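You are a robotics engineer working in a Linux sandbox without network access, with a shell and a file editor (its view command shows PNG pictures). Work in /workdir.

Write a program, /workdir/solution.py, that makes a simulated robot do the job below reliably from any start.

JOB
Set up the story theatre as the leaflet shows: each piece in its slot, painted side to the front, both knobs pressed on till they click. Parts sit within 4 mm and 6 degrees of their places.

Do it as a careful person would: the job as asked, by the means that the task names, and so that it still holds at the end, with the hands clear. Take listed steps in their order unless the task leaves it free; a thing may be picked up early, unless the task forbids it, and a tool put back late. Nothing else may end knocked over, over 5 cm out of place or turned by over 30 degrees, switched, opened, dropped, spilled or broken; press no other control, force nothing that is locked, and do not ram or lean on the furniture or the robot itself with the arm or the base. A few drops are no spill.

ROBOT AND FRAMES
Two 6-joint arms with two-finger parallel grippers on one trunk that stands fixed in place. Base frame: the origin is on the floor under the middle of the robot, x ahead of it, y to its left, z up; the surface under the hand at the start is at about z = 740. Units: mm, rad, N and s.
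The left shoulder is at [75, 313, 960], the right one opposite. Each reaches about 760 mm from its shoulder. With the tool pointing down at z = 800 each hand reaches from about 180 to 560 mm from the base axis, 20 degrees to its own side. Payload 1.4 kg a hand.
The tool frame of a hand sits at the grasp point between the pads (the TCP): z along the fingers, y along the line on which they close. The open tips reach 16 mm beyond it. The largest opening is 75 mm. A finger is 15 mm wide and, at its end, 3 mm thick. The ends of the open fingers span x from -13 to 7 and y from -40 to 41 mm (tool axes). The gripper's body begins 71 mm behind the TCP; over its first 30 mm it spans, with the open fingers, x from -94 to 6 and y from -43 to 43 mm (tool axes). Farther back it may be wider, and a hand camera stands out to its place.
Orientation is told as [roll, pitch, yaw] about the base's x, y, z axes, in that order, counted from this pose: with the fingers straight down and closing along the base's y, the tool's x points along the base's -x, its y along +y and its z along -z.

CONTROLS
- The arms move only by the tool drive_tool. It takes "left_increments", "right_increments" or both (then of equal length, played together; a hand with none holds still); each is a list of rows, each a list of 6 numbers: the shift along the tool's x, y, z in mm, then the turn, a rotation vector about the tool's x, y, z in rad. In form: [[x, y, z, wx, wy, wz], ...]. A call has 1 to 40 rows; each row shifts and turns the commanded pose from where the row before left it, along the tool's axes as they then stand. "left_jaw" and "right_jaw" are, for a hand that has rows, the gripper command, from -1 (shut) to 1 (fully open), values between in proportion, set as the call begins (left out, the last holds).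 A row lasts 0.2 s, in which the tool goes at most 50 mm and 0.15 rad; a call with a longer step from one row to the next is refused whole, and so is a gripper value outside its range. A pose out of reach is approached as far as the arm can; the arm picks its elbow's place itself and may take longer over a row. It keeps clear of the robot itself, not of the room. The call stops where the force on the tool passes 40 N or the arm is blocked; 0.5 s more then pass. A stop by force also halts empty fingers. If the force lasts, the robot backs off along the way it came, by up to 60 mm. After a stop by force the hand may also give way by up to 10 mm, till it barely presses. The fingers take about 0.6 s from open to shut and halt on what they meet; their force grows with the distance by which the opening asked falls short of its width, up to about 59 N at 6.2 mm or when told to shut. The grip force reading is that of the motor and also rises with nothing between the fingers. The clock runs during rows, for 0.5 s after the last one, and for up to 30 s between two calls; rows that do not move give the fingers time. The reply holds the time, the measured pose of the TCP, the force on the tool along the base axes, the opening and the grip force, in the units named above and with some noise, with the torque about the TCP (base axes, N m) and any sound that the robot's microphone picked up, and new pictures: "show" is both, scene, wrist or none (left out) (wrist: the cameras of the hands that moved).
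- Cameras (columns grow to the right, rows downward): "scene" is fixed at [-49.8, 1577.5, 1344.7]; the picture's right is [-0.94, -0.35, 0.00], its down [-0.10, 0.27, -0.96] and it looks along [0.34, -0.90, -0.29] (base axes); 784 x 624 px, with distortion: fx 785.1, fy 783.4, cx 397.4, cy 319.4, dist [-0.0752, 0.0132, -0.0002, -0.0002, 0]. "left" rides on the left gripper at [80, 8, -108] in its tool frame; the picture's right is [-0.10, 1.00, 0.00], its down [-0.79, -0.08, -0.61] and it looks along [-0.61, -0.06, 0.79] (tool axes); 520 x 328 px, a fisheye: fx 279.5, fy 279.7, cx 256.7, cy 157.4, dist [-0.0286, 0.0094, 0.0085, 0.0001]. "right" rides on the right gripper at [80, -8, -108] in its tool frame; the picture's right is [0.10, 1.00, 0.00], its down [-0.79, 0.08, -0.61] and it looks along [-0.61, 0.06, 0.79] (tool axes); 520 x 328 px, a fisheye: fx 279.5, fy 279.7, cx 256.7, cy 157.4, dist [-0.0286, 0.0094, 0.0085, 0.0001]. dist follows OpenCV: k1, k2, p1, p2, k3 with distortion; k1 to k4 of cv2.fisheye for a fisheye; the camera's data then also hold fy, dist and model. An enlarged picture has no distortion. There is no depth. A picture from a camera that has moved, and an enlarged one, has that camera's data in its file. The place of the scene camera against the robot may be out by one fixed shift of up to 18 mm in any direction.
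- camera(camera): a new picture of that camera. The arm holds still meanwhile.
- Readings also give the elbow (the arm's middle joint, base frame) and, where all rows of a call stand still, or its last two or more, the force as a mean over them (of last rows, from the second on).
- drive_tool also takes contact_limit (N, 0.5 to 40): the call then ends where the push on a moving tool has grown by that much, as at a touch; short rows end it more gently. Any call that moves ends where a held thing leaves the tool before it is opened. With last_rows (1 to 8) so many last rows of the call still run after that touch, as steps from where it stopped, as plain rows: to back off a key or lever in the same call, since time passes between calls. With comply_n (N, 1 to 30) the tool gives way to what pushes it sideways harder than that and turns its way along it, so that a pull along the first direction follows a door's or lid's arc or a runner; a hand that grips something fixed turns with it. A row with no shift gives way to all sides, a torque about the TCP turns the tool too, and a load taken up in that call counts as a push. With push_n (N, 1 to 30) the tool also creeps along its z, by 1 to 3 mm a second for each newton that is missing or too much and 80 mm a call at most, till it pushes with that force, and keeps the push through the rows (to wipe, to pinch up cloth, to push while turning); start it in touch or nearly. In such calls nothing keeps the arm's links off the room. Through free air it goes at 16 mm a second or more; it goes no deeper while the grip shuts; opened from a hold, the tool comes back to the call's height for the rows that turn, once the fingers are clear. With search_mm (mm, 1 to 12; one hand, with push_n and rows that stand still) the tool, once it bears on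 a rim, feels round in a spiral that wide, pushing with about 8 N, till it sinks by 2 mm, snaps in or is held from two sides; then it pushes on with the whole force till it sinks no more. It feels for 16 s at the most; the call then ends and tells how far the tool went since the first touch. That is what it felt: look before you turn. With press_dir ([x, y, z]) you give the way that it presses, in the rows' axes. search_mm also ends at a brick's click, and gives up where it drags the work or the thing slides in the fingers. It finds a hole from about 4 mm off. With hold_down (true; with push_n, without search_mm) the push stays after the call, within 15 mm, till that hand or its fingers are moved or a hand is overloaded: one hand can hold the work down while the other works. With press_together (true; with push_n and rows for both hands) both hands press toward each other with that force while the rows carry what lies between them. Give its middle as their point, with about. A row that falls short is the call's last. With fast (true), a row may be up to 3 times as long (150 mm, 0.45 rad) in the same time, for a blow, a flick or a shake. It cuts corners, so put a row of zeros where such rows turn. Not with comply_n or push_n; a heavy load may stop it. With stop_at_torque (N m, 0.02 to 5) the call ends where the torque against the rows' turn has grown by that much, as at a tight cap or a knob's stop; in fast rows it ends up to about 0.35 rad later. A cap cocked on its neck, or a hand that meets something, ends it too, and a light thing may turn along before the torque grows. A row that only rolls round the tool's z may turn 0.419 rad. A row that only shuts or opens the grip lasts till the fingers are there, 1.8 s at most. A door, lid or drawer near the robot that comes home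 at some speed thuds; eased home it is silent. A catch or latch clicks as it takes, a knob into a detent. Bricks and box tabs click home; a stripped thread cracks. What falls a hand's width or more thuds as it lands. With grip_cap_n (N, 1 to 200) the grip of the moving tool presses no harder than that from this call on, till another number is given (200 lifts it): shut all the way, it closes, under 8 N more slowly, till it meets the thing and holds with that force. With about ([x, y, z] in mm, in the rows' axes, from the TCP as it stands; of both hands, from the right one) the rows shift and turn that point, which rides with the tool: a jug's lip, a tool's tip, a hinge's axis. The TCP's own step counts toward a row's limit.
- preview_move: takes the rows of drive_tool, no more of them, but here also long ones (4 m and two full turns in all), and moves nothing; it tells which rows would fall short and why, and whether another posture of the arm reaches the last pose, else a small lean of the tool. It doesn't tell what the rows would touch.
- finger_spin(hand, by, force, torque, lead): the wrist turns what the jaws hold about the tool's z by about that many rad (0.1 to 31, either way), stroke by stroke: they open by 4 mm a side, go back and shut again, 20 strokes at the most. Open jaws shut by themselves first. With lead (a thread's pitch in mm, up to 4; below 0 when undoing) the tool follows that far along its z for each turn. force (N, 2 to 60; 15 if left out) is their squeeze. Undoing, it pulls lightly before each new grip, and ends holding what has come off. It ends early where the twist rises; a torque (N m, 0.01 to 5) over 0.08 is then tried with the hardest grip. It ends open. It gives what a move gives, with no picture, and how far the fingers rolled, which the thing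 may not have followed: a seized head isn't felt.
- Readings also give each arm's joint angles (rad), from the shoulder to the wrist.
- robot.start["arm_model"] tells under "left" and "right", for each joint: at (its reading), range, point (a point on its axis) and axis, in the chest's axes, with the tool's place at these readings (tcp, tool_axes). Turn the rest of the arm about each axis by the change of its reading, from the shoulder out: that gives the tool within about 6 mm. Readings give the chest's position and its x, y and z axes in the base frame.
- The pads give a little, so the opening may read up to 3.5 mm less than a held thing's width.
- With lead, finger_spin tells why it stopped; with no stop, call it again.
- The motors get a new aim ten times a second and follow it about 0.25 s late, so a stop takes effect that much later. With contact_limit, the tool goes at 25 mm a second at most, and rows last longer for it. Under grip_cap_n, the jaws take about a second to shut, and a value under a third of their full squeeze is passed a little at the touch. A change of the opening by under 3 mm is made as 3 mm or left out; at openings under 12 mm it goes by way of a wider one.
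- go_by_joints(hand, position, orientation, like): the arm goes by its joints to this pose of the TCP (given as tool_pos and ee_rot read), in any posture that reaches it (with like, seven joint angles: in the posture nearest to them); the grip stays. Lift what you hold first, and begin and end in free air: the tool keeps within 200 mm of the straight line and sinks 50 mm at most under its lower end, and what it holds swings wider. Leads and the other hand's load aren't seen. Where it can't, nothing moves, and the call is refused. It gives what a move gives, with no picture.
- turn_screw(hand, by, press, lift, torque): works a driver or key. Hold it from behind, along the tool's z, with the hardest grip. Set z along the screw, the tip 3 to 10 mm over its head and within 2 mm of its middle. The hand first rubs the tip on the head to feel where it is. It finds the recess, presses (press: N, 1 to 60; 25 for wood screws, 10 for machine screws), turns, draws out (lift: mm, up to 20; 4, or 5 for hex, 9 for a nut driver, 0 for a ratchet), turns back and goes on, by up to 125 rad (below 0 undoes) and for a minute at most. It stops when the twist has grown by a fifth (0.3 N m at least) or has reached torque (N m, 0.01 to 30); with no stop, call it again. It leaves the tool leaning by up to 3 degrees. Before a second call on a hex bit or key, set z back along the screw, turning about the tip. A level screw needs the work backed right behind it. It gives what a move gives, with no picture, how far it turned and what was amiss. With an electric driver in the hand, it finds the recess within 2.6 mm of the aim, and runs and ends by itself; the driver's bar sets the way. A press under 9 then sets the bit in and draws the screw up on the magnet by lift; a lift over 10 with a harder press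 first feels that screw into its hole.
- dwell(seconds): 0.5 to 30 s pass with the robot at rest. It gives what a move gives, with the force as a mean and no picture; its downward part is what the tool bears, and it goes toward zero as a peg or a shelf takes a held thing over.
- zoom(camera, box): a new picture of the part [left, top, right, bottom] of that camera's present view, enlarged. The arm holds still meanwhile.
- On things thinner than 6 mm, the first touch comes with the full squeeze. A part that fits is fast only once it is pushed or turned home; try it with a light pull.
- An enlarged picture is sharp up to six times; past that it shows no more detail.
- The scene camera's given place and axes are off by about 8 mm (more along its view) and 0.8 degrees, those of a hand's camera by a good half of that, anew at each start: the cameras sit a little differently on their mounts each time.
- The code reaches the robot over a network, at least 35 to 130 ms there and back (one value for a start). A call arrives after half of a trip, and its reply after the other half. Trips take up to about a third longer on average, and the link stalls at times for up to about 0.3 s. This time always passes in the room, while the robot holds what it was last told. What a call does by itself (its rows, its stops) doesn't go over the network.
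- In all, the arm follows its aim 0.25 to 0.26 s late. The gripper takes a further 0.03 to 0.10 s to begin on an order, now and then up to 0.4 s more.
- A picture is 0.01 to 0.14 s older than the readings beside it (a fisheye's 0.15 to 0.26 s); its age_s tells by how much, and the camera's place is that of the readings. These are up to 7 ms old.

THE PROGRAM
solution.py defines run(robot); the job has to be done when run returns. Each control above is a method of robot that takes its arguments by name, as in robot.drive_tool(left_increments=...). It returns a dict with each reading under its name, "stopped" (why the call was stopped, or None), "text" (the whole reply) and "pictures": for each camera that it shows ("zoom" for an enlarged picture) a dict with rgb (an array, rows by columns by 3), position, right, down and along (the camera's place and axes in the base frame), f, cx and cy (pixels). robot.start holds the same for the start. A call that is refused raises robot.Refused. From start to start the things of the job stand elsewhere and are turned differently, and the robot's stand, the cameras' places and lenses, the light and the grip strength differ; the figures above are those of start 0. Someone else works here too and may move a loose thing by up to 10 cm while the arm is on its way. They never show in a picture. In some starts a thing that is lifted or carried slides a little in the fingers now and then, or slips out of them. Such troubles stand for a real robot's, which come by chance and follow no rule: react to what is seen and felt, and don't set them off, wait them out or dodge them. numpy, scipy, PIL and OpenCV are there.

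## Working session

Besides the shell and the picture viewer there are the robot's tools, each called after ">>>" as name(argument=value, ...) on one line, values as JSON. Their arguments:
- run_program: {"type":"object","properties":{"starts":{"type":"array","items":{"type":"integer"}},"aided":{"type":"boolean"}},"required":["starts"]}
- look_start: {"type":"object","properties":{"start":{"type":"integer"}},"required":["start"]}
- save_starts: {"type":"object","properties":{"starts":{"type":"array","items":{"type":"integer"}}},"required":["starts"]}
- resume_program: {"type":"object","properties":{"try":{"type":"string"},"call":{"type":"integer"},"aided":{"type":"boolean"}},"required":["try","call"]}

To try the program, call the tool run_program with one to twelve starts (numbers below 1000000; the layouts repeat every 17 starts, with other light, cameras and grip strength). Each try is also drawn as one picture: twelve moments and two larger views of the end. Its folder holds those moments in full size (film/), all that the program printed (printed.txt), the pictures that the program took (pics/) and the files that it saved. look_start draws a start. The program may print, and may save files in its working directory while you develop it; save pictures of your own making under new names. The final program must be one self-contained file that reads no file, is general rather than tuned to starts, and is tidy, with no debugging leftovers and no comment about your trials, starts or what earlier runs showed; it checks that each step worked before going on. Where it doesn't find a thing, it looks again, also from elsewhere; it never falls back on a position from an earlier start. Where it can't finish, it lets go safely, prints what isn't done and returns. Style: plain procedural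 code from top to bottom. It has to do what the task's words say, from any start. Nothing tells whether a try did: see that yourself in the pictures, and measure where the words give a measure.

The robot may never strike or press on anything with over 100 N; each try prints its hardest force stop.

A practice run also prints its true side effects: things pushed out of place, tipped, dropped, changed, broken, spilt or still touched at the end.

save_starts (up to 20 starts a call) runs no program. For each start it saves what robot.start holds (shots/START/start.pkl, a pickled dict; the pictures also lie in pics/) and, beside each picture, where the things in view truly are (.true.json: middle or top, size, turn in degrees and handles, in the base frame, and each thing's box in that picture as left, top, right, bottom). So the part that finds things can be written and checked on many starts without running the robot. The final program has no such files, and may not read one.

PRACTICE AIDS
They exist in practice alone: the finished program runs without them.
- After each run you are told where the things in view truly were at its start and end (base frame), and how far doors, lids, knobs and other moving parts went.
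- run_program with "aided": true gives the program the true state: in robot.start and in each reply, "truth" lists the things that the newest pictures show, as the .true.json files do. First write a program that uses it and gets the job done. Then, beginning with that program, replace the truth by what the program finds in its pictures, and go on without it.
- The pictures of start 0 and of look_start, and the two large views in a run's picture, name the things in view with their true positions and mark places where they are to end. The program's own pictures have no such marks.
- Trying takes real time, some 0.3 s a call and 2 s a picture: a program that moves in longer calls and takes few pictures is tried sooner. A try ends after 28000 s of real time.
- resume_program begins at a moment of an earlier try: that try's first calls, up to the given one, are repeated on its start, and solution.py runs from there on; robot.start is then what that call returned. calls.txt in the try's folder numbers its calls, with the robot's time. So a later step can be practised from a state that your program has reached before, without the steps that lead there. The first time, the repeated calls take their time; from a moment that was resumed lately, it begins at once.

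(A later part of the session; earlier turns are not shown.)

```bash
cd /workdir && wc -l src/*.py devhead.py dev.py fake.py && cat src/a_geo.py src/b_models.py
```

```text
   83 src/a_geo.py
  216 src/b_models.py
  199 src/c_vision.py
   83 src/d_arm.py
  167 src/e_belief.py
  174 src/f_motion.py
  202 src/g_find.py
  259 src/h_job.py
  192 src/i_drag.py
   32 src/j_steps.py
   41 devhead.py
   38 dev.py
   68 fake.py
 1754 total
import itertools
import math

import cv2
import numpy as np
from scipy.optimize import least_squares
from scipy.sparse.csgraph import dijkstra
from scipy.spatial.transform import Rotation
from scipy.stats import theilslopes

# ---------------------------------------------------------------- poses (4 x 4, mm)

DEG = np.pi / 180


def pose(x=0.0, y=0.0, z=0.0, rx=0.0, ry=0.0, rz=0.0):
    """A shift, and turns about the fixed x, y, z axes in that order."""
    a, b, c, d, e, f = math.cos(rx), math.sin(rx), math.cos(ry), math.sin(ry), math.cos(rz), math.sin(rz)
    return np.array([[e * c, e * d * b - f * a, e * d * a + f * b, x],
                     [f * c, f * d * b + e * a, f * d * a - e * b, y],
                     [-d, c * b, c * a, z],
                     [0, 0, 0, 1.0]])


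def twist(v):
    """The pose of a shift v[:3] and a rotation vector v[3:]."""
    T = np.eye(4)
    T[:3, :3] = cv2.Rodrigues(np.array(v[3:], float))[0]
    T[:3, 3] = v[:3]
    return T


def untwist(T):
    return np.r_[T[:3, 3], Rotation.from_matrix(T[:3, :3]).as_rotvec()]


def inv(T):
    out = np.eye(4)
    out[:3, :3] = T[:3, :3].T
    out[:3, 3] = -T[:3, :3].T @ T[:3, 3]
    return out


def adjoint(T):
    """Turns a small twist of the frame T into one of the frame that T is given in."""
    R = T[:3, :3]
    return np.block([[R, np.cross(T[:3, 3], R.T).T], [np.zeros((3, 3)), R]])


def apply(T, points):
    return np.asarray(points, float) @ T[:3, :3].T + T[:3, 3]


def yaw_of(T):
    return np.arctan2(T[1, 0], T[0, 0])


def wrap(a):
    return (a + np.pi) % (2 * np.pi) - np.pi


def norm(v):
    return np.linalg.norm(v, axis=-1)


def gap_between(A, B):
    """Distance and angle between two poses."""
    d = untwist(inv(A) @ B)
    return norm(d[:3]), norm(d[3:])


def shifted(T, by):
    """T moved along the base axes."""
    out = T.copy()
    out[:3, 3] += by
    return out


def blend(A, B, share):
    return A @ twist(untwist(inv(A) @ B) * share)


STATE = {}


# ---------------------------------------------------------------- shapes of the kit

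UPRIGHT = pose(rx=90 * DEG)  # a prism whose outline is drawn in x and z


def rectangle(width, depth, x=0.0, y=0.0):
    return np.array([(-1, -1), (1, -1), (1, 1), (-1, 1)]) * (width / 2, depth / 2) + (x, y)


def box(x0, x1, z0, z1):
    return rectangle(x1 - x0, z1 - z0, (x0 + x1) / 2, (z0 + z1) / 2)


def oval(x, y, a, b=None, sides=24):
    t = np.linspace(0, 2 * np.pi, sides, endpoint=False)
    return np.c_[x + a * np.cos(t), y + (b or a) * np.sin(t)]


def inside(polygon, xy):
    a, b = polygon, np.roll(polygon, -1, 0)
    x, y = xy[:, :1], xy[:, 1:]
    crosses = (a[:, 1] > y) != (b[:, 1] > y)
    at = a[:, 0] + (y - a[:, 1]) * (b[:, 0] - a[:, 0]) / (b[:, 1] - a[:, 1] + 1e-12)
    return (crosses & (x < at)).sum(1) % 2 == 1


def prism(polygon, low, high, T=np.eye(4)):
    polygon = np.array(polygon, float)
    if cv2.contourArea(polygon.astype(np.float32), True) < 0:
        polygon = polygon[::-1]
    corners = np.array([[*polygon.min(0), low], [*polygon.max(0), high]])
    return dict(polygon=polygon, span=(low, high), T=T, middle=corners.mean(0), half=(corners[1] - corners[0]) / 2)


def block(x0, x1, y0, y1, z0, z1):
    return prism(box(x0, x1, y0, y1), z0, z1)


def edge_samples(a, b, n1, n2, sharp=True, light=(0, 0, 0), pitch=2.0):
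    """Rows of (point, direction, both faces' normals, way to the lighter side, sharpness) along a line."""
    a, b = np.array(a, float), np.array(b, float)
    count = max(1, round(norm(b - a) / pitch))
    return [np.r_[a + (b - a) * (i + 0.5) / count, (b - a) / norm(b - a), n1, n2, light, sharp]
            for i in range(count)]


def outward(polygon):
    e = np.roll(polygon, -1, 0) - polygon
    return np.c_[e[:, 1], -e[:, 0], np.zeros(len(e))] / norm(e)[:, None]


def moved_samples(rows, T):
    rows = np.array(rows)
    rows[:, :15] = (rows[:, :15].reshape(-1, 5, 3) @ T[:3, :3].T).reshape(-1, 15)
    rows[:, :3] += T[:3, 3]
    return rows


def prism_samples(solid, pitch=2.0, bottom=True):
    polygon, (low, high) = solid['polygon'], solid['span']
    normals, rows = outward(polygon), []
    for i, (a, b) in enumerate(zip(polygon, np.roll(polygon, -1, 0))):
        rows += edge_samples([*a, high], [*b, high], (0, 0, 1), normals[i], pitch=pitch)
        if bottom:
            rows += edge_samples([*a, low], [*b, low], (0, 0, -1), normals[i], pitch=pitch)
        rows += edge_samples([*a, low], [*a, high], normals[i - 1], normals[i],
                             normals[i - 1] @ normals[i] < 0.65, pitch=pitch)
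    return list(moved_samples(rows, solid['T']))


def rim_samples(polygon, z, pitch=2.0, dark_inside=False):
    """A hole's rim or a painted line in an upward face."""
    rows = []
    for a, b, n in zip(polygon, np.roll(polygon, -1, 0), outward(polygon)):
        rows += edge_samples([*a, z], [*b, z], (0, 0, 1), (0, 0, 1), light=0.1 * n * dark_inside, pitch=pitch)
    return rows


def surface_points(solid, pitch):
    polygon, (low, high) = solid['polygon'], solid['span']
    rim = np.concatenate([np.linspace(a, b, int(norm(b - a) / pitch) + 1, endpoint=False)
                          for a, b in zip(polygon, np.roll(polygon, -1, 0))])
    grid = np.array(list(itertools.product(*(np.arange(a + 1, b, 1.5 * pitch)
                                             for a, b in zip(polygon.min(0), polygon.max(0))))))
    layers = [(rim, z) for z in np.linspace(low, high, int((high - low) / pitch) + 2)]
    layers += [(grid[inside(polygon, grid)], z) for z in (low, high)]
    return apply(solid['T'], np.concatenate([np.c_[xy, np.full(len(xy), z)] for xy, z in layers]))


def make_model(solids, rows=(), pitch=12):
    """Solids to hide and to avoid, edges to seek in pictures, and points of the surface."""
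    points = np.concatenate([surface_points(solid, pitch) for solid in solids])
    keep = np.unique(np.round(points / (0.4 * pitch)), axis=0, return_index=True)[1]
    return dict(solids=solids, edges=np.array(rows).reshape(-1, 16), points=points[keep],
                low=points.min(0), high=points.max(0))


def flat_model(outlines, paint, tab, pitch=1.5):
    """A piece of 8 mm ply: its origin is on top of the tab's middle, its painted side faces -y."""
    solids = [prism(o, -4, 4, UPRIGHT) for o in outlines + [box(-tab / 2, tab / 2, -TAB, 0)]]
    rows = []
    for solid in solids:
        own = np.array(prism_samples(solid, pitch))
        beside = (own[:, :3] + 0.15 * (own[:, 6:9] + own[:, 9:12]))[:, ::2]
        covered = np.any([inside(other['polygon'], beside) for other in solids if other is not solid], 0)
        rows += list(own[~covered])
    for patch in paint:
        rows += list(moved_samples(rim_samples(np.array(patch, float), 4, pitch), UPRIGHT))
    return make_model(solids, rows)


def curtain_model(side):
    outline = np.array([(-12, 0), (12, 0), (4, 41), (19, 80), (26, 120), (-12, 120)]) * (side, 1)
    return flat_model([outline], [box(-12, 4.3, 38, 44) * (side, 1)], 18, 2)


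def backdrop_model():
    corner = oval(0, 0, 12)[:7] + (98, 113)
    outline = np.r_[[(-110, 0), (110, 0)], corner, corner[::-1] * (-1, 1)]
    return flat_model([outline], [oval(51.5, 98, 13), oval(7.5, 88, 14, 5)], 160, 4)


def stage_model():
    slab = prism(rectangle(280, 156), -22, 0)
    rows = prism_samples(slab, 4, bottom=False)
    for x, y, length, _, _ in SLOTS.values():
        rows += rim_samples(rectangle(length + 0.4, 8.4, x, y), 0, 1.5, True)
    for x in (-122, 122):
        rows += rim_samples(rectangle(14.4, 14.4, x, -56), 0, 1.5, True)
    return make_model([slab], rows, 20)


def board_model():
    slab = prism(rectangle(260, 300), -16, 0)
    rows = prism_samples(slab, 4, bottom=False)
    for _, _, length, x, y in SLOTS.values():
        rows += rim_samples(rectangle(length + 0.4, 8.4, x, y), 0, 2.5, True)
    return make_model([slab], rows, 20)


def tray_model(rim=3, width=6, hw=120, hd=40, hh=14, hx=35, hy=70):
    walls = [prism(rectangle(*size), -6, rim) for size in (
        (width, 310, width / 2 - 135), (width, 310, 135 - width / 2),
        (270, width, 0, 155 - width / 2), (270, width, 0, width / 2 - 155))]
    holder = prism(rectangle(hw, hd, hx, hy), 0, hh)
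    rows = prism_samples(prism(rectangle(270, 310), -6, rim), 4.1, False) + prism_samples(holder, 2.1)
    rows += rim_samples(rectangle(270 - 2 * width, 310 - 2 * width), rim, 4.1)
    return make_model(walls + [holder, block(-135, 135, -155, 155, -6, 0)], rows, 30)


def pillar_model(top=126, tip=150, r=4, band0=8, band1=12, w=22):
    body, tab = prism(rectangle(w, w), 0, top), prism(rectangle(14, 14), -TAB, 0)
    peg = prism(oval(0, 0, r), top, tip)
    rows = prism_samples(body, 2.3) + prism_samples(tab, 1.3) + prism_samples(peg, 1.3, False)
    square = rectangle(w, w)
    for z in (band0, band1, top - band1, top - band0):
        for a, b, n in zip(square, np.roll(square, -1, 0), outward(square)):
            rows += edge_samples([*a, z], [*b, z], n, n)
    return make_model([body, tab, peg], rows)


def arch_model():
    bar = prism(rectangle(270, 22), 0, 16)
    crest = prism(oval(0, 16, 85, 24, 32)[:17], -6, 6, UPRIGHT)
    rows = prism_samples(bar, 3) + [row for row in prism_samples(crest, 3) if row[2] > 16.1]
    for x in (-122, 122):
        rows += rim_samples(oval(x, 0, 4.5, sides=16), 16, 2, True)
    t = np.arange(10) * np.pi / 5
    star = np.c_[-np.sin(t), np.cos(t)] * np.tile([[1], [0.42]], (5, 1))
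    for x, z, size, turn in [(*s, turn) for s in ((0, 26.5, 9), (-26, 24.5, 6), (26, 24.5, 6)) for turn in (0, np.pi)]:
        rows += list(moved_samples(rim_samples(star * size + (x, z), 6), pose(rz=turn) @ UPRIGHT))
    return make_model([bar, crest], rows)


def knob_model(r0=9, r1=10.2, r2=10.3, r3=8.5, r4=5, z1=4, z2=11, z3=17):
    profile = np.array([(0, 0), (r0, 0), (r1, z1), (r2, z2), (r3, z3), (r4, 22), (0, 22)])
    normals, rows, half = outward(profile), [], np.pi / 24
    for t in np.arange(24) * 2 * half:
        for i in range(1, len(profile) - 1):
            (r, z), (r_up, z_up) = profile[i:i + 2]
            below, above = [np.array([n[0], 0, n[1]]) for n in normals[i - 1:i + 1]]
            left, right = pose(rz=t - half)[:3, :3], pose(rz=t + half)[:3, :3]
            mid = pose(rz=t)[:3, :3]
            rows += edge_samples(left @ (r, 0, z), right @ (r, 0, z), mid @ below, mid @ above, False, pitch=1.3)
            if r_up:
                rows += edge_samples(mid @ (r, 0, z), mid @ (r_up, 0, z_up), left @ above, right @ above, False, pitch=1.1)
    return make_model([prism(oval(0, 0, 8.5, sides=12), 0.5, 16)], rows)


TAB, SHOULDER, PEG_TOP = 12, 126, 150
# x and y on the stage, tab's length, x and y on the scenery board; in the leaflet's order
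SLOTS = {'hare': (47, -16, 20, 75, -115), 'duck': (0, -16, 20, 0, -115), 'sheep': (-47, -16, 20, -75, -115),
         'barn': (66, 22, 30, 85, -45), 'gate': (-2, 22, 30, 0, -45), 'tree': (-68, 22, 30, -85, -45),
         'backdrop': (0, 60, 160, 0, 115),
         'left curtain': (-96, -56, 18, -57, 35), 'right curtain': (96, -56, 18, 57, 35)}
FOOT = box(-17, 17, 0, 5)
MODELS = {
    'stage': stage_model(), 'board': board_model(), 'tray': tray_model(), 'arch': arch_model(),
    'hare': flat_model([FOOT, oval(3, 15, 12), oval(-7, 27, 8, 6), oval(-4, 38, 3, 9), oval(15.5, 10, 3.5, 4)],
                       [oval(-4, 39, 1.4, 6, 12), oval(-9, 28, 1.1, sides=6)], 20, 1),
    'duck': flat_model([FOOT, oval(-1, 13, 13, 9), oval(7, 25, 7), [(13, 22.4), (20, 24.7), (13, 27.5)]],
                       [oval(-3, 14, 7, 4), oval(8.6, 27, 1.1, sides=6)], 20, 1),
    'sheep': flat_model([FOOT, box(-9, 10, 4, 14), oval(1, 21, 15, 11), oval(-14.6, 28, 6, 5.5)],
                        [box(-9, -4, 5, 11), box(5, 10, 5, 11)], 20, 1),
    'barn': flat_model([[(-28, 0), (28, 0), (28, 48), (0, 76), (-28, 48)]],
                       [box(-14, 14, 0, 32), oval(0, 49, 6)], 30),
    'gate': flat_model([box(-22, -16, 0, 48), box(16, 22, 0, 48), box(-22, 22, 0, 40)], [box(-16, 16, 0, 6.7)], 30),
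    'tree': flat_model([box(-19, 19, 0, 5), box(-6, 6, 4, 45), oval(0, 68.3, 28, 26.7)],
                       [oval(x, z, 3, sides=10) for x, z in ((-4, 82), (-17, 77), (13, 74), (-15, 62), (4, 56), (18, 59))],
                       30),
    'backdrop': backdrop_model(), 'left curtain': curtain_model(1), 'right curtain': curtain_model(-1),
}
PILLARS, KNOBS = ('left pillar', 'right pillar'), ('left knob', 'right knob')
MODELS.update(dict.fromkeys(PILLARS, pillar_model()), **dict.fromkeys(KNOBS, knob_model()))
```

```bash
cd /workdir && cat src/c_vision.py src/d_arm.py
```

```text
# ---------------------------------------------------------------- pictures and edge fitting

def make_view(picture):
    """A picture with its camera's pose and the colour image that edges are sought in."""
    view = dict(picture, robot=[])
    view['T'] = np.eye(4)
    view['T'][:3] = np.c_[picture['right'], picture['down'], picture['along'], picture['position']]
    view['T'] = twist(untwist(view['T']))
    view['tone'] = cv2.GaussianBlur((picture['rgb'].astype(np.float32) / 160) ** 1.6, (0, 0), 0.6)
    return view


def project(view, X):
    """Pixels of points that are given in the camera's frame."""
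    k = view.get('dist')
    if view.get('model') == 'fisheye':
        r = np.hypot(X[..., 0], X[..., 1]) + 1e-9
        t = np.minimum(np.arctan2(r, X[..., 2]), 1.5)
        xy = X[..., :2] * (t * (1 + k[0] * t**2 + k[1] * t**4 + k[2] * t**6 + k[3] * t**8) / r)[..., None]
    else:
        xy = X[..., :2] / np.maximum(X[..., 2:], 1.0)
        if k is not None:
            x, y = xy[..., 0], xy[..., 1]
            r2 = np.minimum(x * x + y * y, 1.5)
            s = 1 + k[0] * r2 + k[1] * r2**2 + k[4] * r2**3
            xy = np.stack([x * s + 2 * k[2] * x * y + k[3] * (r2 + 2 * x * x),
                           y * s + 2 * k[3] * x * y + k[2] * (r2 + 2 * y * y)], -1)
    return xy * (view['f'], view.get('fy', view['f'])) + (view['cx'], view['cy'])


def pixels(view, points):
    return project(view, apply(inv(view['T']), points))


def in_picture(view, uv, border=3):
    rows, columns = view['rgb'].shape[:2]
    return (uv[..., 0] > border) & (uv[..., 0] < columns - 1 - border) & \
        (uv[..., 1] > border) & (uv[..., 1] < rows - 1 - border)


def sample(image, uv):
    """The image's values at pixels of any shape."""
    flat = uv.reshape(-1, 2).astype(np.float32)
    count = len(flat)
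    flat = np.concatenate([flat, np.zeros((256 - count % 256, 2), np.float32)]).reshape(-1, 256, 2)
    values = cv2.remap(image, flat, None, cv2.INTER_LINEAR, borderMode=cv2.BORDER_REPLICATE)
    return values.reshape(-1, *image.shape[2:])[:count].reshape(uv.shape[:-1] + image.shape[2:])


def blocked(solid, eye, points):
    """Which lines from the eye to the points pass through a prism (all in the prism's frame)."""
    polygon = solid['polygon']
    low, high = solid['middle'] - solid['half'], solid['middle'] + solid['half']
    way = points - eye + 1e-9
    t0, t1 = (low - eye) / way, (high - eye) / way
    enter, leave = np.maximum(np.minimum(t0, t1).max(1), 0), np.minimum(np.maximum(t0, t1).min(1), 1)
    hit = enter < leave
    if hit.any():
        way = way[hit, :2]
        p, d = eye[:2] + way * (enter[hit, None] + 1e-7), way * (leave - enter)[hit, None]
        e = np.roll(polygon, -1, 0) - polygon
        w = polygon[None] - p[:, None]
        det = d[:, :1] * e[:, 1] - d[:, 1:] * e[:, 0] + 1e-12
        s = (w[..., 0] * e[:, 1] - w[..., 1] * e[:, 0]) / det
        u = (w[..., 0] * d[:, 1:] - w[..., 1] * d[:, :1]) / det
        hit[hit] = ((s > 0) & (s < 1) & (u >= 0) & (u <= 1)).any(1) | inside(polygon, p)
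    return hit


def hidden(eye, points, scene):
    """Which points are covered by the scene's (model, pose) pairs."""
    out = np.zeros(len(points), bool)
    for model, T in scene:
        for solid in model['solids']:
            back = inv(T @ solid['T'])
            out |= blocked(solid, apply(back, eye), apply(back, points))
    return out


def placed(parts, T):
    return [(model, T @ local) for model, local in parts]


def seen_edges(view, parts, T, scene, most=700):
    """Samples of a rigid group's edges that the camera sees, in the group's frame."""
    rows = np.concatenate([moved_samples(model['edges'], local) for model, local in parts])
    at, along, n1, n2, _ = rows[:, :15].reshape(-1, 5, 3).transpose(1, 0, 2)
    to_eye = apply(inv(T), view['T'][:3, 3]) - at
    to_eye /= norm(to_eye)[:, None]
    a, b = (to_eye * n1).sum(1), (to_eye * n2).sum(1)
    uv = pixels(view, apply(T, at))
    keep = np.where(rows[:, 15] > 0, np.maximum(a, b) > 0.06, (a > 0) != (b > 0))
    index = np.flatnonzero(keep & (np.abs((to_eye * along).sum(1)) < 0.97) & in_picture(view, uv))
    index = index[np.sort(np.unique(uv[index] // 2 @ (1, 1000), return_index=True)[1])]
    lifted = apply(T, (at + 0.3 * (n1 + n2) + 0.5 * to_eye)[index])
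    covers = placed(parts, T) + list(scene) + placed(view['robot'], view['T'])
    index = index[~hidden(view['T'][:3, 3], lifted, covers)]
    return rows[index[np.linspace(0, len(index) - 1, min(most, len(index))).astype(int)]]


def edge_motion(view, T, rows):
    """The samples' pixels, their normals in the picture, and how the pixels move with a twist of T."""
    at = rows[:, :3]
    uv = pixels(view, apply(T, at))
    pull = np.stack([(pixels(view, apply(T, at + 0.05 * axis)) - uv) / 0.05 for axis in np.eye(3)], 2)
    tangent = (pull * rows[:, None, 3:6]).sum(2)
    normal = tangent[:, ::-1] * (1, -1) / (norm(tangent)[:, None] + 1e-9)
    return uv, normal, np.concatenate([pull, np.cross(at[:, None], pull)], 2)


def edge_distances(view):
    """For each of eight directions, every pixel's distance from an edge of about that direction."""
    if 'distances' not in view:
        smooth = cv2.GaussianBlur(view['rgb'], (0, 0), 1.1)
        gx, gy = cv2.Sobel(smooth, cv2.CV_32F, 1, 0), cv2.Sobel(smooth, cv2.CV_32F, 0, 1)
        angle = np.arctan2(2 * (gx * gy).sum(2), (gx * gx - gy * gy).sum(2)) / 2
        edge = cv2.Canny(smooth, 20, 36, L2gradient=True) > 0
        near = [edge & (np.abs(wrap(2 * (angle - k * np.pi / 8))) < 0.75) for k in range(8)]
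        view['distances'] = np.array([cv2.distanceTransform(np.uint8(~m), cv2.DIST_L2, 3) for m in near])
    return view['distances']


def rough_fit(views, parts, T, covariance, scene):
    """Try many poses within the covariance, and close in on those whose edges lie nearest to the pictures'."""
    random = np.random.default_rng(0)
    sets = [(view, seen_edges(view, parts, T, scene, 200)) for view in views]
    sets = [(view, rows) for view, rows in sets if len(rows)]
    start, hold = T, np.linalg.inv(covariance)
    for _ in range(7 if sets else 0):
        steps = random.standard_normal((1500, 6)) @ np.linalg.cholesky(covariance).T * 1.2
        motions = [edge_motion(view, T, rows) for view, rows in sets]
        moves = [np.float32(J) @ np.float32(steps.T) for _, _, J in motions]
        size = max(move.std() for move in moves)
        if size < 0.8:
            break
        scores = []
        for (view, _), (uv, normal, _), move in zip(sets, motions, moves):
            distances = edge_distances(view)
            k = np.round(np.arctan2(normal[:, 1], normal[:, 0]) * 8 / np.pi).astype(int) % 8
            u = np.clip(uv[:, :1] + move[:, 0] + 0.5, 0, distances.shape[2] - 1).astype(int)
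            v = np.clip(uv[:, 1:] + move[:, 1] + 0.5, 0, distances.shape[1] - 1).astype(int)
            scores.append(1 / (1 + (distances[k[:, None], v, u] / max(1.5, 0.3 * size)) ** 2))
        away = steps + untwist(inv(start) @ T)
        score = np.concatenate(scores).mean(0) - 0.002 * ((away @ hold) * away).sum(1)
        best = steps[np.argsort(-score)[:30]]
        T, covariance = T @ twist(best[:10].mean(0)), np.cov(best.T) + 0.03 * covariance
    return T


def match_edges(view, uv, normal, side, reach):
    """For each sample the offset (pixels) of the picture's likeliest edge along the normal, and a weight."""
    offsets = np.arange(-2 * math.ceil(reach) - 4, 2 * math.ceil(reach) + 5) / 2
    line = uv[:, None] + offsets[:, None] * normal[:, None]
    tone = sum(sample(view['tone'], line + s * normal[:, None, ::-1] * (1, -1)) for s in (-1.2, 0, 1.2)) / 3
    step = tone[:, 4:] - tone[:, :-4]
    strength = 100 * norm(step) / np.sqrt(tone.mean((1, 2))[:, None] + 0.05)
    strength[(step[..., 1] * side[:, None] < -1e-6) | ~in_picture(view, line[:, 2:-2], 1)] = 0
    offsets, before, here, after = offsets[3:-3], strength[:, :-2], strength[:, 1:-1], strength[:, 2:]
    peak = (here >= before) & (here > after) & (here > 5)
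    rows, best = np.arange(len(uv)), (peak * here / (here + 25) * np.exp(-(offsets / reach) ** 2)).argmax(1)
    before, here, after = before[rows, best], here[rows, best], after[rows, best]
    fine = 0.25 * (after - before) / np.maximum(2 * here - before - after, 1e-3)
    return offsets[best] + np.clip(fine, -0.3, 0.3), peak[rows, best] * here / (here + 15)


def fit(views, parts, start, covariance, scene=(), search=None):
    """Move a rigid group of (model, pose in the group) till its edges lie on those of the pictures.

    The covariance tells how far it may be from the start, along and about its own axes.
    Gives the pose, the share of the edges that were met, and the new covariance."""
    hold, sets = np.linalg.inv(covariance), []
    T = rough_fit(views, parts, start, covariance if search is None else np.linalg.inv(hold + np.linalg.inv(search)), scene)
    for round_, reach in enumerate((4, 3, 2, 1.5, 1.5)):
        if round_ in (0, 3):
            sets = [(view, seen_edges(view, parts, T, scene)) for view in views]
            sets = [(view, rows) for view, rows in sets if len(rows)]
        if sum(len(rows) for _, rows in sets) < 15:
            return start, 0.0, covariance
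        matches = []
        for view, rows in sets:
            uv, normal, J = edge_motion(view, T, rows)
            J = (J * normal[:, :, None]).sum(1)
            offset, weight = match_edges(view, uv, normal, (J[:, :3] * rows[:, 12:15]).sum(1), reach)
            matches.append((J, offset, weight, np.full(len(J), min(1, 100 / len(J)))))
        J, offset, weight, worth = map(np.concatenate, zip(*matches))
        away, step = untwist(inv(start) @ T), np.zeros(6)
        for scale in (0.7 * reach, 0.45 * reach, 0.35 * reach, 0.35 * reach):
            w = worth * weight / (1 + ((offset - J @ step) / scale) ** 2) ** 2 / (0.5 * reach) ** 2
            H = J.T @ (J * w[:, None]) + hold
            step = np.linalg.solve(H, J.T @ (w * offset) - hold @ away)
        T = T @ twist(step)
    return T, float(np.mean((np.abs(offset - J @ step) < 1) & (weight > 0.3))), np.linalg.inv(H)


def slack(*spreads):
    """A covariance from three spreads in mm and three in degrees."""
    return np.diag((np.array(spreads) * (1, 1, 1, DEG, DEG, DEG)) ** 2)


# ---------------------------------------------------------------- the arms

SIDE = {'left': 1, 'right': -1}
OTHER = {'left': 'right', 'right': 'left'}
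DOWN = pose(ry=np.pi)  # fingers straight down, closing along y
UPPER_ARM, FOREARM, FOREARM_BEND = 264.0, math.hypot(245, 60), math.atan2(245, 60)
# joints: azimuth, shoulder, elbow, wrist pitch, wrist swing, roll
LOWEST = np.array([-2.5, -1.536, 0.30, -1.536, -1.536, -2.059])
HIGHEST = np.array([2.5, 2.059, 3.054, 1.536, 1.536, 2.059])


def link_poses(hand, q):
    """Shoulder, elbow, wrist pitch joint, wrist centre and tool."""
    shoulder = pose(60, 300 * SIDE[hand], 960, rz=q[0]) @ pose(20, ry=q[1])
    elbow = shoulder @ pose(z=UPPER_ARM, ry=q[2] - np.pi / 2)
    pitch = elbow @ pose(245, 0, 60, ry=q[3] - np.pi / 2)
    wrist = pitch @ pose(z=-74, rx=q[4])
    return shoulder, elbow, pitch, wrist, wrist @ pose(rz=q[5]) @ pose(-44, 0, -166.3, ry=np.pi)


def forward(hand, q):
    return link_poses(hand, q)[-1]


def inverse(hand, T):
    """The joints for a tool pose, and how far inside the arm's limits that is (rad, below 0: outside)."""
    wrist = apply(T, (-44, 0, -166.3)) - (60, 300 * SIDE[hand], 960)
    azimuth = math.atan2(wrist[1], wrist[0])
    own = pose(rz=-azimuth) @ T
    pitch, swing = math.atan2(-own[2, 2], own[0, 2]), math.asin(np.clip(own[1, 2], -1, 1))
    pitch = wrap(pitch - np.pi / 2) + np.pi / 2
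    roll = yaw_of(pose(rx=swing, ry=pitch - np.pi / 2).T @ own @ DOWN)
    out, up = math.hypot(wrist[0], wrist[1]) - 20 - 74 * math.cos(pitch), wrist[2] + 74 * math.sin(pitch)
    span = math.hypot(out, up)
    bend = math.acos(np.clip((span**2 - UPPER_ARM**2 - FOREARM**2) / (2 * UPPER_ARM * FOREARM), -1, 1))
    shoulder = math.atan2(out, up) - math.atan2(FOREARM * math.sin(bend), UPPER_ARM + FOREARM * math.cos(bend))
    elbow = bend + np.pi / 2 - FOREARM_BEND
    q = np.array([azimuth, shoulder, elbow, pitch + np.pi / 2 - shoulder - elbow, swing, roll])
    return q, min((q - LOWEST).min(), (HIGHEST - q).min(), (UPPER_ARM + FOREARM - span) / 100)


def finger_model(side):
    """One finger, its inner face at y = 0; its edges are the outline that the hand's own camera sees."""
    solids = [prism(outline, *sorted((-side * inner, -side * outer)), UPRIGHT) for outline, inner, outer in (
        ([(7, 16), (-7, 16), (-25, -4), (7, -4)], 0, 6.5), ([(7, -4), (-25, -4), (-47, -30), (7, -30)], 1, 16),
        ([(7, -30), (-47, -30), (-94, -70), (7, -70)], 2, 28))]
    line = np.array([(6.5, 24.1, -50), (6.5, 15.7, -30), (6.5, 7.3, -9), (6.5, 5.2, 4), (6.5, 2.9, 16), (6.5, 0, 16),
                     (-7.2, 0, 15.8), (-43.7, 1.85, -27)]) * (1, side, 1)
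    rows = [row for a, b in zip(line, line[1:]) for row in edge_samples(a, b, (5, 0, -3), (5, 0, -3), pitch=1.5)]
    return make_model(solids, rows, 10)


FINGERS = {side: finger_model(side) for side in (1, -1)}
PALM = make_model([block(-94, 8, -46, 46, -101, -62), block(-78, -10, -34, 34, -200, -101)], pitch=22)
CAMERA = make_model([block(64, 98, -24, 24, -128, -92), block(-10, 64, -14, 14, -135, -105)], pitch=18)
LINKS = [make_model([block(*sizes)], pitch=45) for sizes in (
    (-45, 45, -45, 45, -40, 300), (-40, 285, -40, 40, -40, 100), (-40, 80, -40, 40, -110, 40))]


def finger_parts(T, gap):
    return [(FINGERS[side], T @ pose(y=side * gap / 2)) for side in (1, -1)]


def arm_parts(hand, q, gap):
    """The arm as (model, pose) pairs, the camera first."""
    *links, _, T = link_poses(hand, q)
    return [(CAMERA, T), (PALM, T)] + finger_parts(T, gap) + list(zip(LINKS, links))


def read_gap(hand):
    return STATE['reply'][hand + '_finger_gap']


def read_tool(hand):
    reply = STATE['reply']
    return pose(*reply[hand + '_tool_pos'], *reply[hand + '_ee_rot']) @ DOWN


def read_joints(hand):
    a, s = STATE['reply'][hand + '_joint angles'], SIDE[hand]
    return np.array([-s * a[0], a[1], a[3], a[4], s * (a[5] - np.pi / 2), s * a[6]])
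```

```bash
cd /workdir && cat src/e_belief.py src/f_motion.py
```

```text
# ---------------------------------------------------------------- what is believed about the arms and the things

CARRIERS = {'stage': 762, 'board': 756, 'tray': 746}  # the heights of their frames
PLAY = 0.25 * DEG  # the part of a joint's error that changes with the posture
UNKNOWNS = {**{(hand, kind): spread for hand in SIDE for kind, spread in (
    ('joints', [2.5 * DEG] * 6), ('play', [PLAY] * 6), ('camera', [4] * 3 + [0.3 * DEG] * 3))},
    **{name: [30, 30, 0.1] for name in CARRIERS}}
AT = {key: slice(end - len(spread), end)
      for (key, spread), end in zip(UNKNOWNS.items(), np.cumsum([len(s) for s in UNKNOWNS.values()]))}


def start_belief(robot):
    """A Kalman filter over the unknowns; 'on' holds what each other thing rides on, and its pose there."""
    spreads = np.concatenate(list(UNKNOWNS.values()))
    STATE.update(robot=robot, reply=robot.start, x=np.zeros(len(spreads)), P=np.diag(spreads**2), on={}, found=set())
    STATE['lens'] = {hand: make_view(robot.start['pictures'][hand]) for hand in SIDE}
    for hand, lens in STATE['lens'].items():
        lens['seat'] = inv(read_tool(hand)) @ lens['T']


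def call(control, **arguments):
    """Use a control that moves or waits; the more an arm has moved, the less is known of its play."""
    before = {hand: read_joints(hand) for hand in SIDE}
    STATE['reply'] = getattr(STATE['robot'], control)(**arguments)
    for hand in SIDE:
        at, kept = AT[hand, 'play'], math.exp(-np.abs(read_joints(hand) - before[hand]).sum() / 1.5 - 0.002)
        STATE['x'][at] *= kept
        STATE['P'][at] *= kept
        STATE['P'][:, at] *= kept
        STATE['P'][at, at] += np.eye(6) * PLAY**2 * (1 - kept**2)
    return STATE['reply']


def disturb(name, mm):
    """A carrier may have been moved by about so much."""
    STATE['P'][AT[name], AT[name]] += np.diag([mm, mm, min(mm / 150, 0.1)]) ** 2


def joint_errors(hand, x=None):
    x = STATE['x'] if x is None else x
    return x[AT[hand, 'joints']] + x[AT[hand, 'play']]


def correction(hand, q, x=None):
    """What turns a pose that is read at these joints into the true one."""
    return forward(hand, q + joint_errors(hand, x)) @ inv(forward(hand, q))


def true_joints(hand):
    return read_joints(hand) + joint_errors(hand)


def camera_pose(view, x=None):
    x = STATE['x'] if x is None else x
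    return correction(view['hand'], view['joints'], x) @ view['read'] @ twist(x[AT[view['hand'], 'camera']])


def where(name, x=None):
    """The believed pose of a hand's tool or of a thing."""
    x = STATE['x'] if x is None else x
    if name == 'table':
        return np.eye(4)
    if name in SIDE:
        return correction(name, read_joints(name), x) @ read_tool(name)
    if name in CARRIERS:
        return pose(*x[AT[name]][:2], CARRIERS[name], rz=x[AT[name]][2])
    parent, local = STATE['on'][name]
    return where(parent, x) @ local


def put(name, parent, T):
    STATE['on'][name] = (parent, inv(where(parent)) @ T)


def riders(parent):
    return [name for name, (other, _) in STATE['on'].items() if other == parent]


def group(name, without=()):
    """A thing and what rides on it, as (model, pose in the thing's frame)."""
    own = [] if name in SIDE else [(MODELS[name], np.eye(4))]
    return own + [(MODELS[other], STATE['on'][other][1]) for other in riders(name) if other not in without]


def things(without=()):
    names = sorted(STATE['found']) + list(STATE['on'])
    return [(MODELS[name], where(name)) for name in names if name not in without]


def robot_parts(hand):
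    return arm_parts(hand, true_joints(hand), read_gap(hand))


def hand_view(hand, picture):
    view = make_view(picture)
    return refresh(dict(view, hand=hand, read=view['T'], joints=read_joints(hand)))


def refresh(view):
    """Bring the view's camera pose, and the robot's parts that may hide things in it, up to date."""
    view['T'] = camera_pose(view)
    view['robot'] = placed(robot_parts(view['hand'])[1:4] + robot_parts(OTHER[view['hand']]), inv(view['T']))
    return view


def look(hand, points=None):
    """A picture from a hand's camera; with points, an enlarged one round them."""
    if points is None:
        return hand_view(hand, STATE['robot'].camera(camera=hand)['pictures'][hand])
    lens = STATE['lens'][hand]
    uv = pixels(dict(lens, T=where(hand) @ lens['seat'] @ twist(STATE['x'][AT[hand, 'camera']])), points)
    half = np.clip(np.ptp(uv, axis=0).max() / 2 + 10, 60, 150)
    middle = np.clip((uv.min(0) + uv.max(0)) / 2, half, np.array(lens['rgb'].shape[1::-1]) - half)
    window = [int(v) for v in np.r_[middle - half, middle + half]]
    return hand_view(hand, STATE['robot'].zoom(camera=hand, box=window)['pictures']['zoom'])


def trial_fit(view, name, parts, scene, x, P, search=None):
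    """Fit a carrier or the fingers in a view; gives the share of edges met and the filter's state after that."""
    def relative(state):
        return inv(camera_pose(view, state)) @ where(name, state)

    seen = relative(x)
    J = np.stack([untwist(inv(seen) @ relative(x + step)) / 1e-5 for step in np.eye(len(x)) * 1e-5], 1)
    before = J @ P @ J.T + slack(0.05, 0.05, 0.05, 0.01, 0.01, 0.01)
    view['T'] = camera_pose(view, x)
    T, share, after = fit([view], parts, view['T'] @ seen, before, scene, search)
    gain = P @ J.T @ np.linalg.inv(before)
    for _ in range(3):
        x = x + gain @ untwist(inv(relative(x)) @ inv(view['T']) @ T)
    return share, x, P - gain @ (before - after) @ gain.T


def sight(view, name, without=(), least=0.5):
    """Improve the belief from a carrier in this view; tells whether it was seen where it should be."""
    scene = things([name] + [other for other in riders(name) if other not in without])
    share, x, P = trial_fit(view, name, group(name, without), scene, STATE['x'], STATE['P'])
    note('sight', view, name, share)
    if share > least:
        STATE.update(x=x, P=P)
    refresh(view)
    return share > least


def sight_fingers(view):
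    """The open fingers tell how the camera sits on the hand."""
    hand = view['hand']
    dark = np.repeat(np.clip(view['rgb'].max(2), 70, 120)[..., None], 3, 2)
    outline = make_view(dict(view, rgb=dark))
    share, x, P = trial_fit(outline, hand, [(dict(m, solids=[]), T) for m, T in finger_parts(np.eye(4), read_gap(hand))],
                            [], STATE['x'], STATE['P'])
    note('fingers', view, hand, share)
    if share > 0.6:
        STATE.update(x=x, P=P)
    refresh(view)
    return share > 0.6


def sight_thing(views, name, covariance, least=0.5):
    """Improve the pose of a piece from these views; tells whether it was seen about where it should be."""
    T, share, after = fit([refresh(view) for view in views], group(name), where(name), covariance, things([name]))
    note('thing', name, share, de(where(name), T))
    if share > least:
        put(name, STATE['on'][name][0], T)
    return share > least


# ---------------------------------------------------------------- moving

TABLE = 740
LEVERS = np.array([500, 450, 350, 280, 220, 130])  # about how far the hand sweeps for a rad of each joint
ROOM = make_model([block(150, 1000, -900, 900, 700, TABLE), block(-150, 135, -420, 420, 800, 895),
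                   block(-150, 10, -80, 80, 895, 1700), block(700, 900, -900, 900, TABLE, 1100)], pitch=500)


class Trouble(Exception):
    """A step did not work."""


def boxes_of(parts):
    """The solids' bounding boxes, stacked for clearance()."""
    solids = [(inv(T @ solid['T'] @ pose(*solid['middle'])), solid['half']) for model, T in parts
              for solid in model['solids']]
    return np.float32([T[:3] for T, _ in solids]), np.float32([half for _, half in solids])


def points_of(parts):
    return np.concatenate([apply(T, model['points']) for model, T in parts])


def clearance(points, boxes):
    """The least distance of the points from the boxes; below 0 where they reach into one."""
    frames, halves = boxes
    beyond = np.abs(frames[:, :, :3] @ np.float32(points.T) + frames[:, :, 3:]) - halves[:, :, None]
    deepest = beyond.max(1)
    return deepest.min() if deepest.min() < 0 else np.sqrt((np.maximum(beyond, 0) ** 2).sum(1).min())


def obstacles(hand, without=()):
    return boxes_of(things(riders(hand) + list(without)) + robot_parts(OTHER[hand]) + [(ROOM, np.eye(4))])


def arm_points(hand, q, gap=None, load=()):
    """Surface points of the arm beyond the elbow, and of what it holds."""
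    parts = arm_parts(hand, q, read_gap(hand) if gap is None else gap)
    return points_of(parts[:4] + parts[5:] + [(model, parts[0][1] @ local) for model, local in load])


def posture(hand, T):
    """The true joints for a true tool pose, and how far inside the limits that is."""
    q, margin = inverse(hand, T)
    read = q - joint_errors(hand)
    return q, min(margin, (read - LOWEST).min(), (HIGHEST - read).min())


def to_read(hand, T):
    """What the arm reads when its tool is truly at T."""
    return inv(correction(hand, inverse(hand, T)[0] - joint_errors(hand))) @ T


def drive(hand, path, rest=4, jaw=None, **options):
    """Go through these poses (as the arm reads them) and stand still for some rows."""
    poses = [read_tool(hand)] + list(path)
    rows = [untwist(inv(a) @ b).tolist() for a, b in zip(poses, poses[1:])] + [[0.0] * 6] * rest
    if jaw is not None:
        options[hand + '_jaw'] = float(np.clip(jaw / 37.5 - 1, -1, 1))
    for first in range(0, len(rows), 40):
        reply = call('drive_tool', **{hand + '_increments': rows[first:first + 40]}, **options)
        if reply['stopped']:
            break
    return reply


def line_to(hand, T, step):
    """Poses, as the arm reads them, along the straight way to the true pose T."""
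    start, end = read_tool(hand), to_read(hand, T)
    distance, angle = gap_between(start, end)
    count = int(max(distance, angle * 300) / step) + 1
    return [blend(start, end, i / count) for i in range(1, count + 1)]


def slide(hand, T, step=12, **options):
    return drive(hand, line_to(hand, T, step), **options)


def settle(hand, T, within=1.0, tries=4):
    """Take up what the soft joints have left of a move."""
    for _ in range(tries):
        distance, angle = gap_between(where(hand), T)
        if max(distance, angle * 100) < within:
            break
        slide(hand, T)


def set_jaw(hand, opening, **options):
    return drive(hand, [], 4, opening, **options)


def shortest_way(start, goal, scatter, room_at, weights, margin):
    """Waypoints to the goal over scattered points, with room to spare on the way; None if none are found.

    The weights turn a point's numbers into mm. Near a cramped start or goal less room will do."""
    ends = [(end, 0.8 * min(room_at(end), 25) - 0.5) for end in (start, goal)]

    def free(point):
        return room_at(point) > min([margin] + [room + 0.1 * norm((point - end) * weights) for end, room in ends])

    def passable(a, b):
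        count = int(norm((b - a) * weights) / 15) + 2
        return all(free(a + (b - a) * (i + 0.5) / count) for i in np.random.default_rng(0).permutation(count))

    nodes, checked = [start, goal], {}
    for effort in range(5):
        nodes += [point for point in scatter(effort) if free(point)] if effort else []
        cost = norm((np.array(nodes)[:, None] - nodes) * weights) + 60
        for _ in range(150):
            for pair in (pair for pair, good in checked.items() if not good):
                cost[pair] = cost[pair[::-1]] = np.inf
            before, chain = dijkstra(cost, indices=1, return_predecessors=True)[1], [0]
            while chain[-1] != 1 and before[chain[-1]] >= 0:
                chain.append(before[chain[-1]])
            if chain[-1] != 1:
                break
            for pair in zip(chain, chain[1:]):
                if pair not in checked:
                    checked[pair] = passable(nodes[pair[0]], nodes[pair[1]])
                if not checked[pair]:
                    break
            else:
                return [nodes[i] for i in chain[1:]]
    return None


def route(hand, goal):
    """Joint waypoints that keep the arm and its load clear of everything."""
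    start, boxes, load, random = true_joints(hand), obstacles(hand), group(hand), np.random.default_rng(0)

    def scatter(effort):
        lifted = [posture(hand, shifted(forward(hand, q), random.normal(0, 0.2 * up, 3) + (0, 0, up)))[0]
                  for q in (start, goal) for up in range(20, 200, 15)]
        between = start + (goal - start) * random.uniform(-0.1, 1.1, (100, 1)) - (0, 0.2, 0, 0, 0, 0)
        postures = lifted + list(between + random.normal(0, 0.1 * effort, (100, 6)))
        return [q for q in postures if (q - LOWEST).min() > 0.08 and (HIGHEST - q).min() > 0.08 and
                np.allclose(inverse(hand, forward(hand, q))[0], q, atol=0.01)]

    return shortest_way(start, goal, scatter, lambda q: clearance(arm_points(hand, q, load=load), boxes), LEVERS, 18)


def park(hand):
    travel(hand, pose(270, 400 * SIDE[hand], 1010) @ DOWN, 30)


def make_room(hand, poses, room=25):
    """Park the other arm if it is in the way of this one at any of these tool poses."""
    other = boxes_of(robot_parts(OTHER[hand]))
    if min(clearance(arm_points(hand, posture(hand, T)[0], load=group(hand)), other) for T in poses) < room:
        park(OTHER[hand])


def travel(hand, T, within=3.0, jaw=None):
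    """Bring the tool to a true pose through free air."""
    goal, margin = posture(hand, T)
    way = route(hand, goal) if margin > 0 else None
    if way is None:
        raise Trouble(f'the {hand} hand has no clear way')
    for q in way:
        a, b = read_joints(hand), q - joint_errors(hand)
        fine = [forward(hand, a + (b - a) * share) for share in np.linspace(0, 1, 21)]
        count = int(max(max(d / 28, turn / 0.09) for d, turn in map(gap_between, fine, fine[1:])) * 20) + 1
        reply = drive(hand, [forward(hand, a + (b - a) * i / count) for i in range(1, count + 1)], jaw=jaw)
        if reply['stopped']:
            raise Trouble(f'the {hand} arm was stopped: {reply["stopped"]}')
        settle(hand, forward(hand, q), within if q is way[-1] else 10, 2)


def press(hand, force, moves=(), rest=4, **options):
    """Push straight down with this force, while the tool goes through poses given in its present frame."""
    down = (where(hand)[:3, :3].T @ (0, 0, -1)).tolist()
    return drive(hand, [read_tool(hand) @ T for T in moves], rest, push_n=force, press_dir=down, **options)
```

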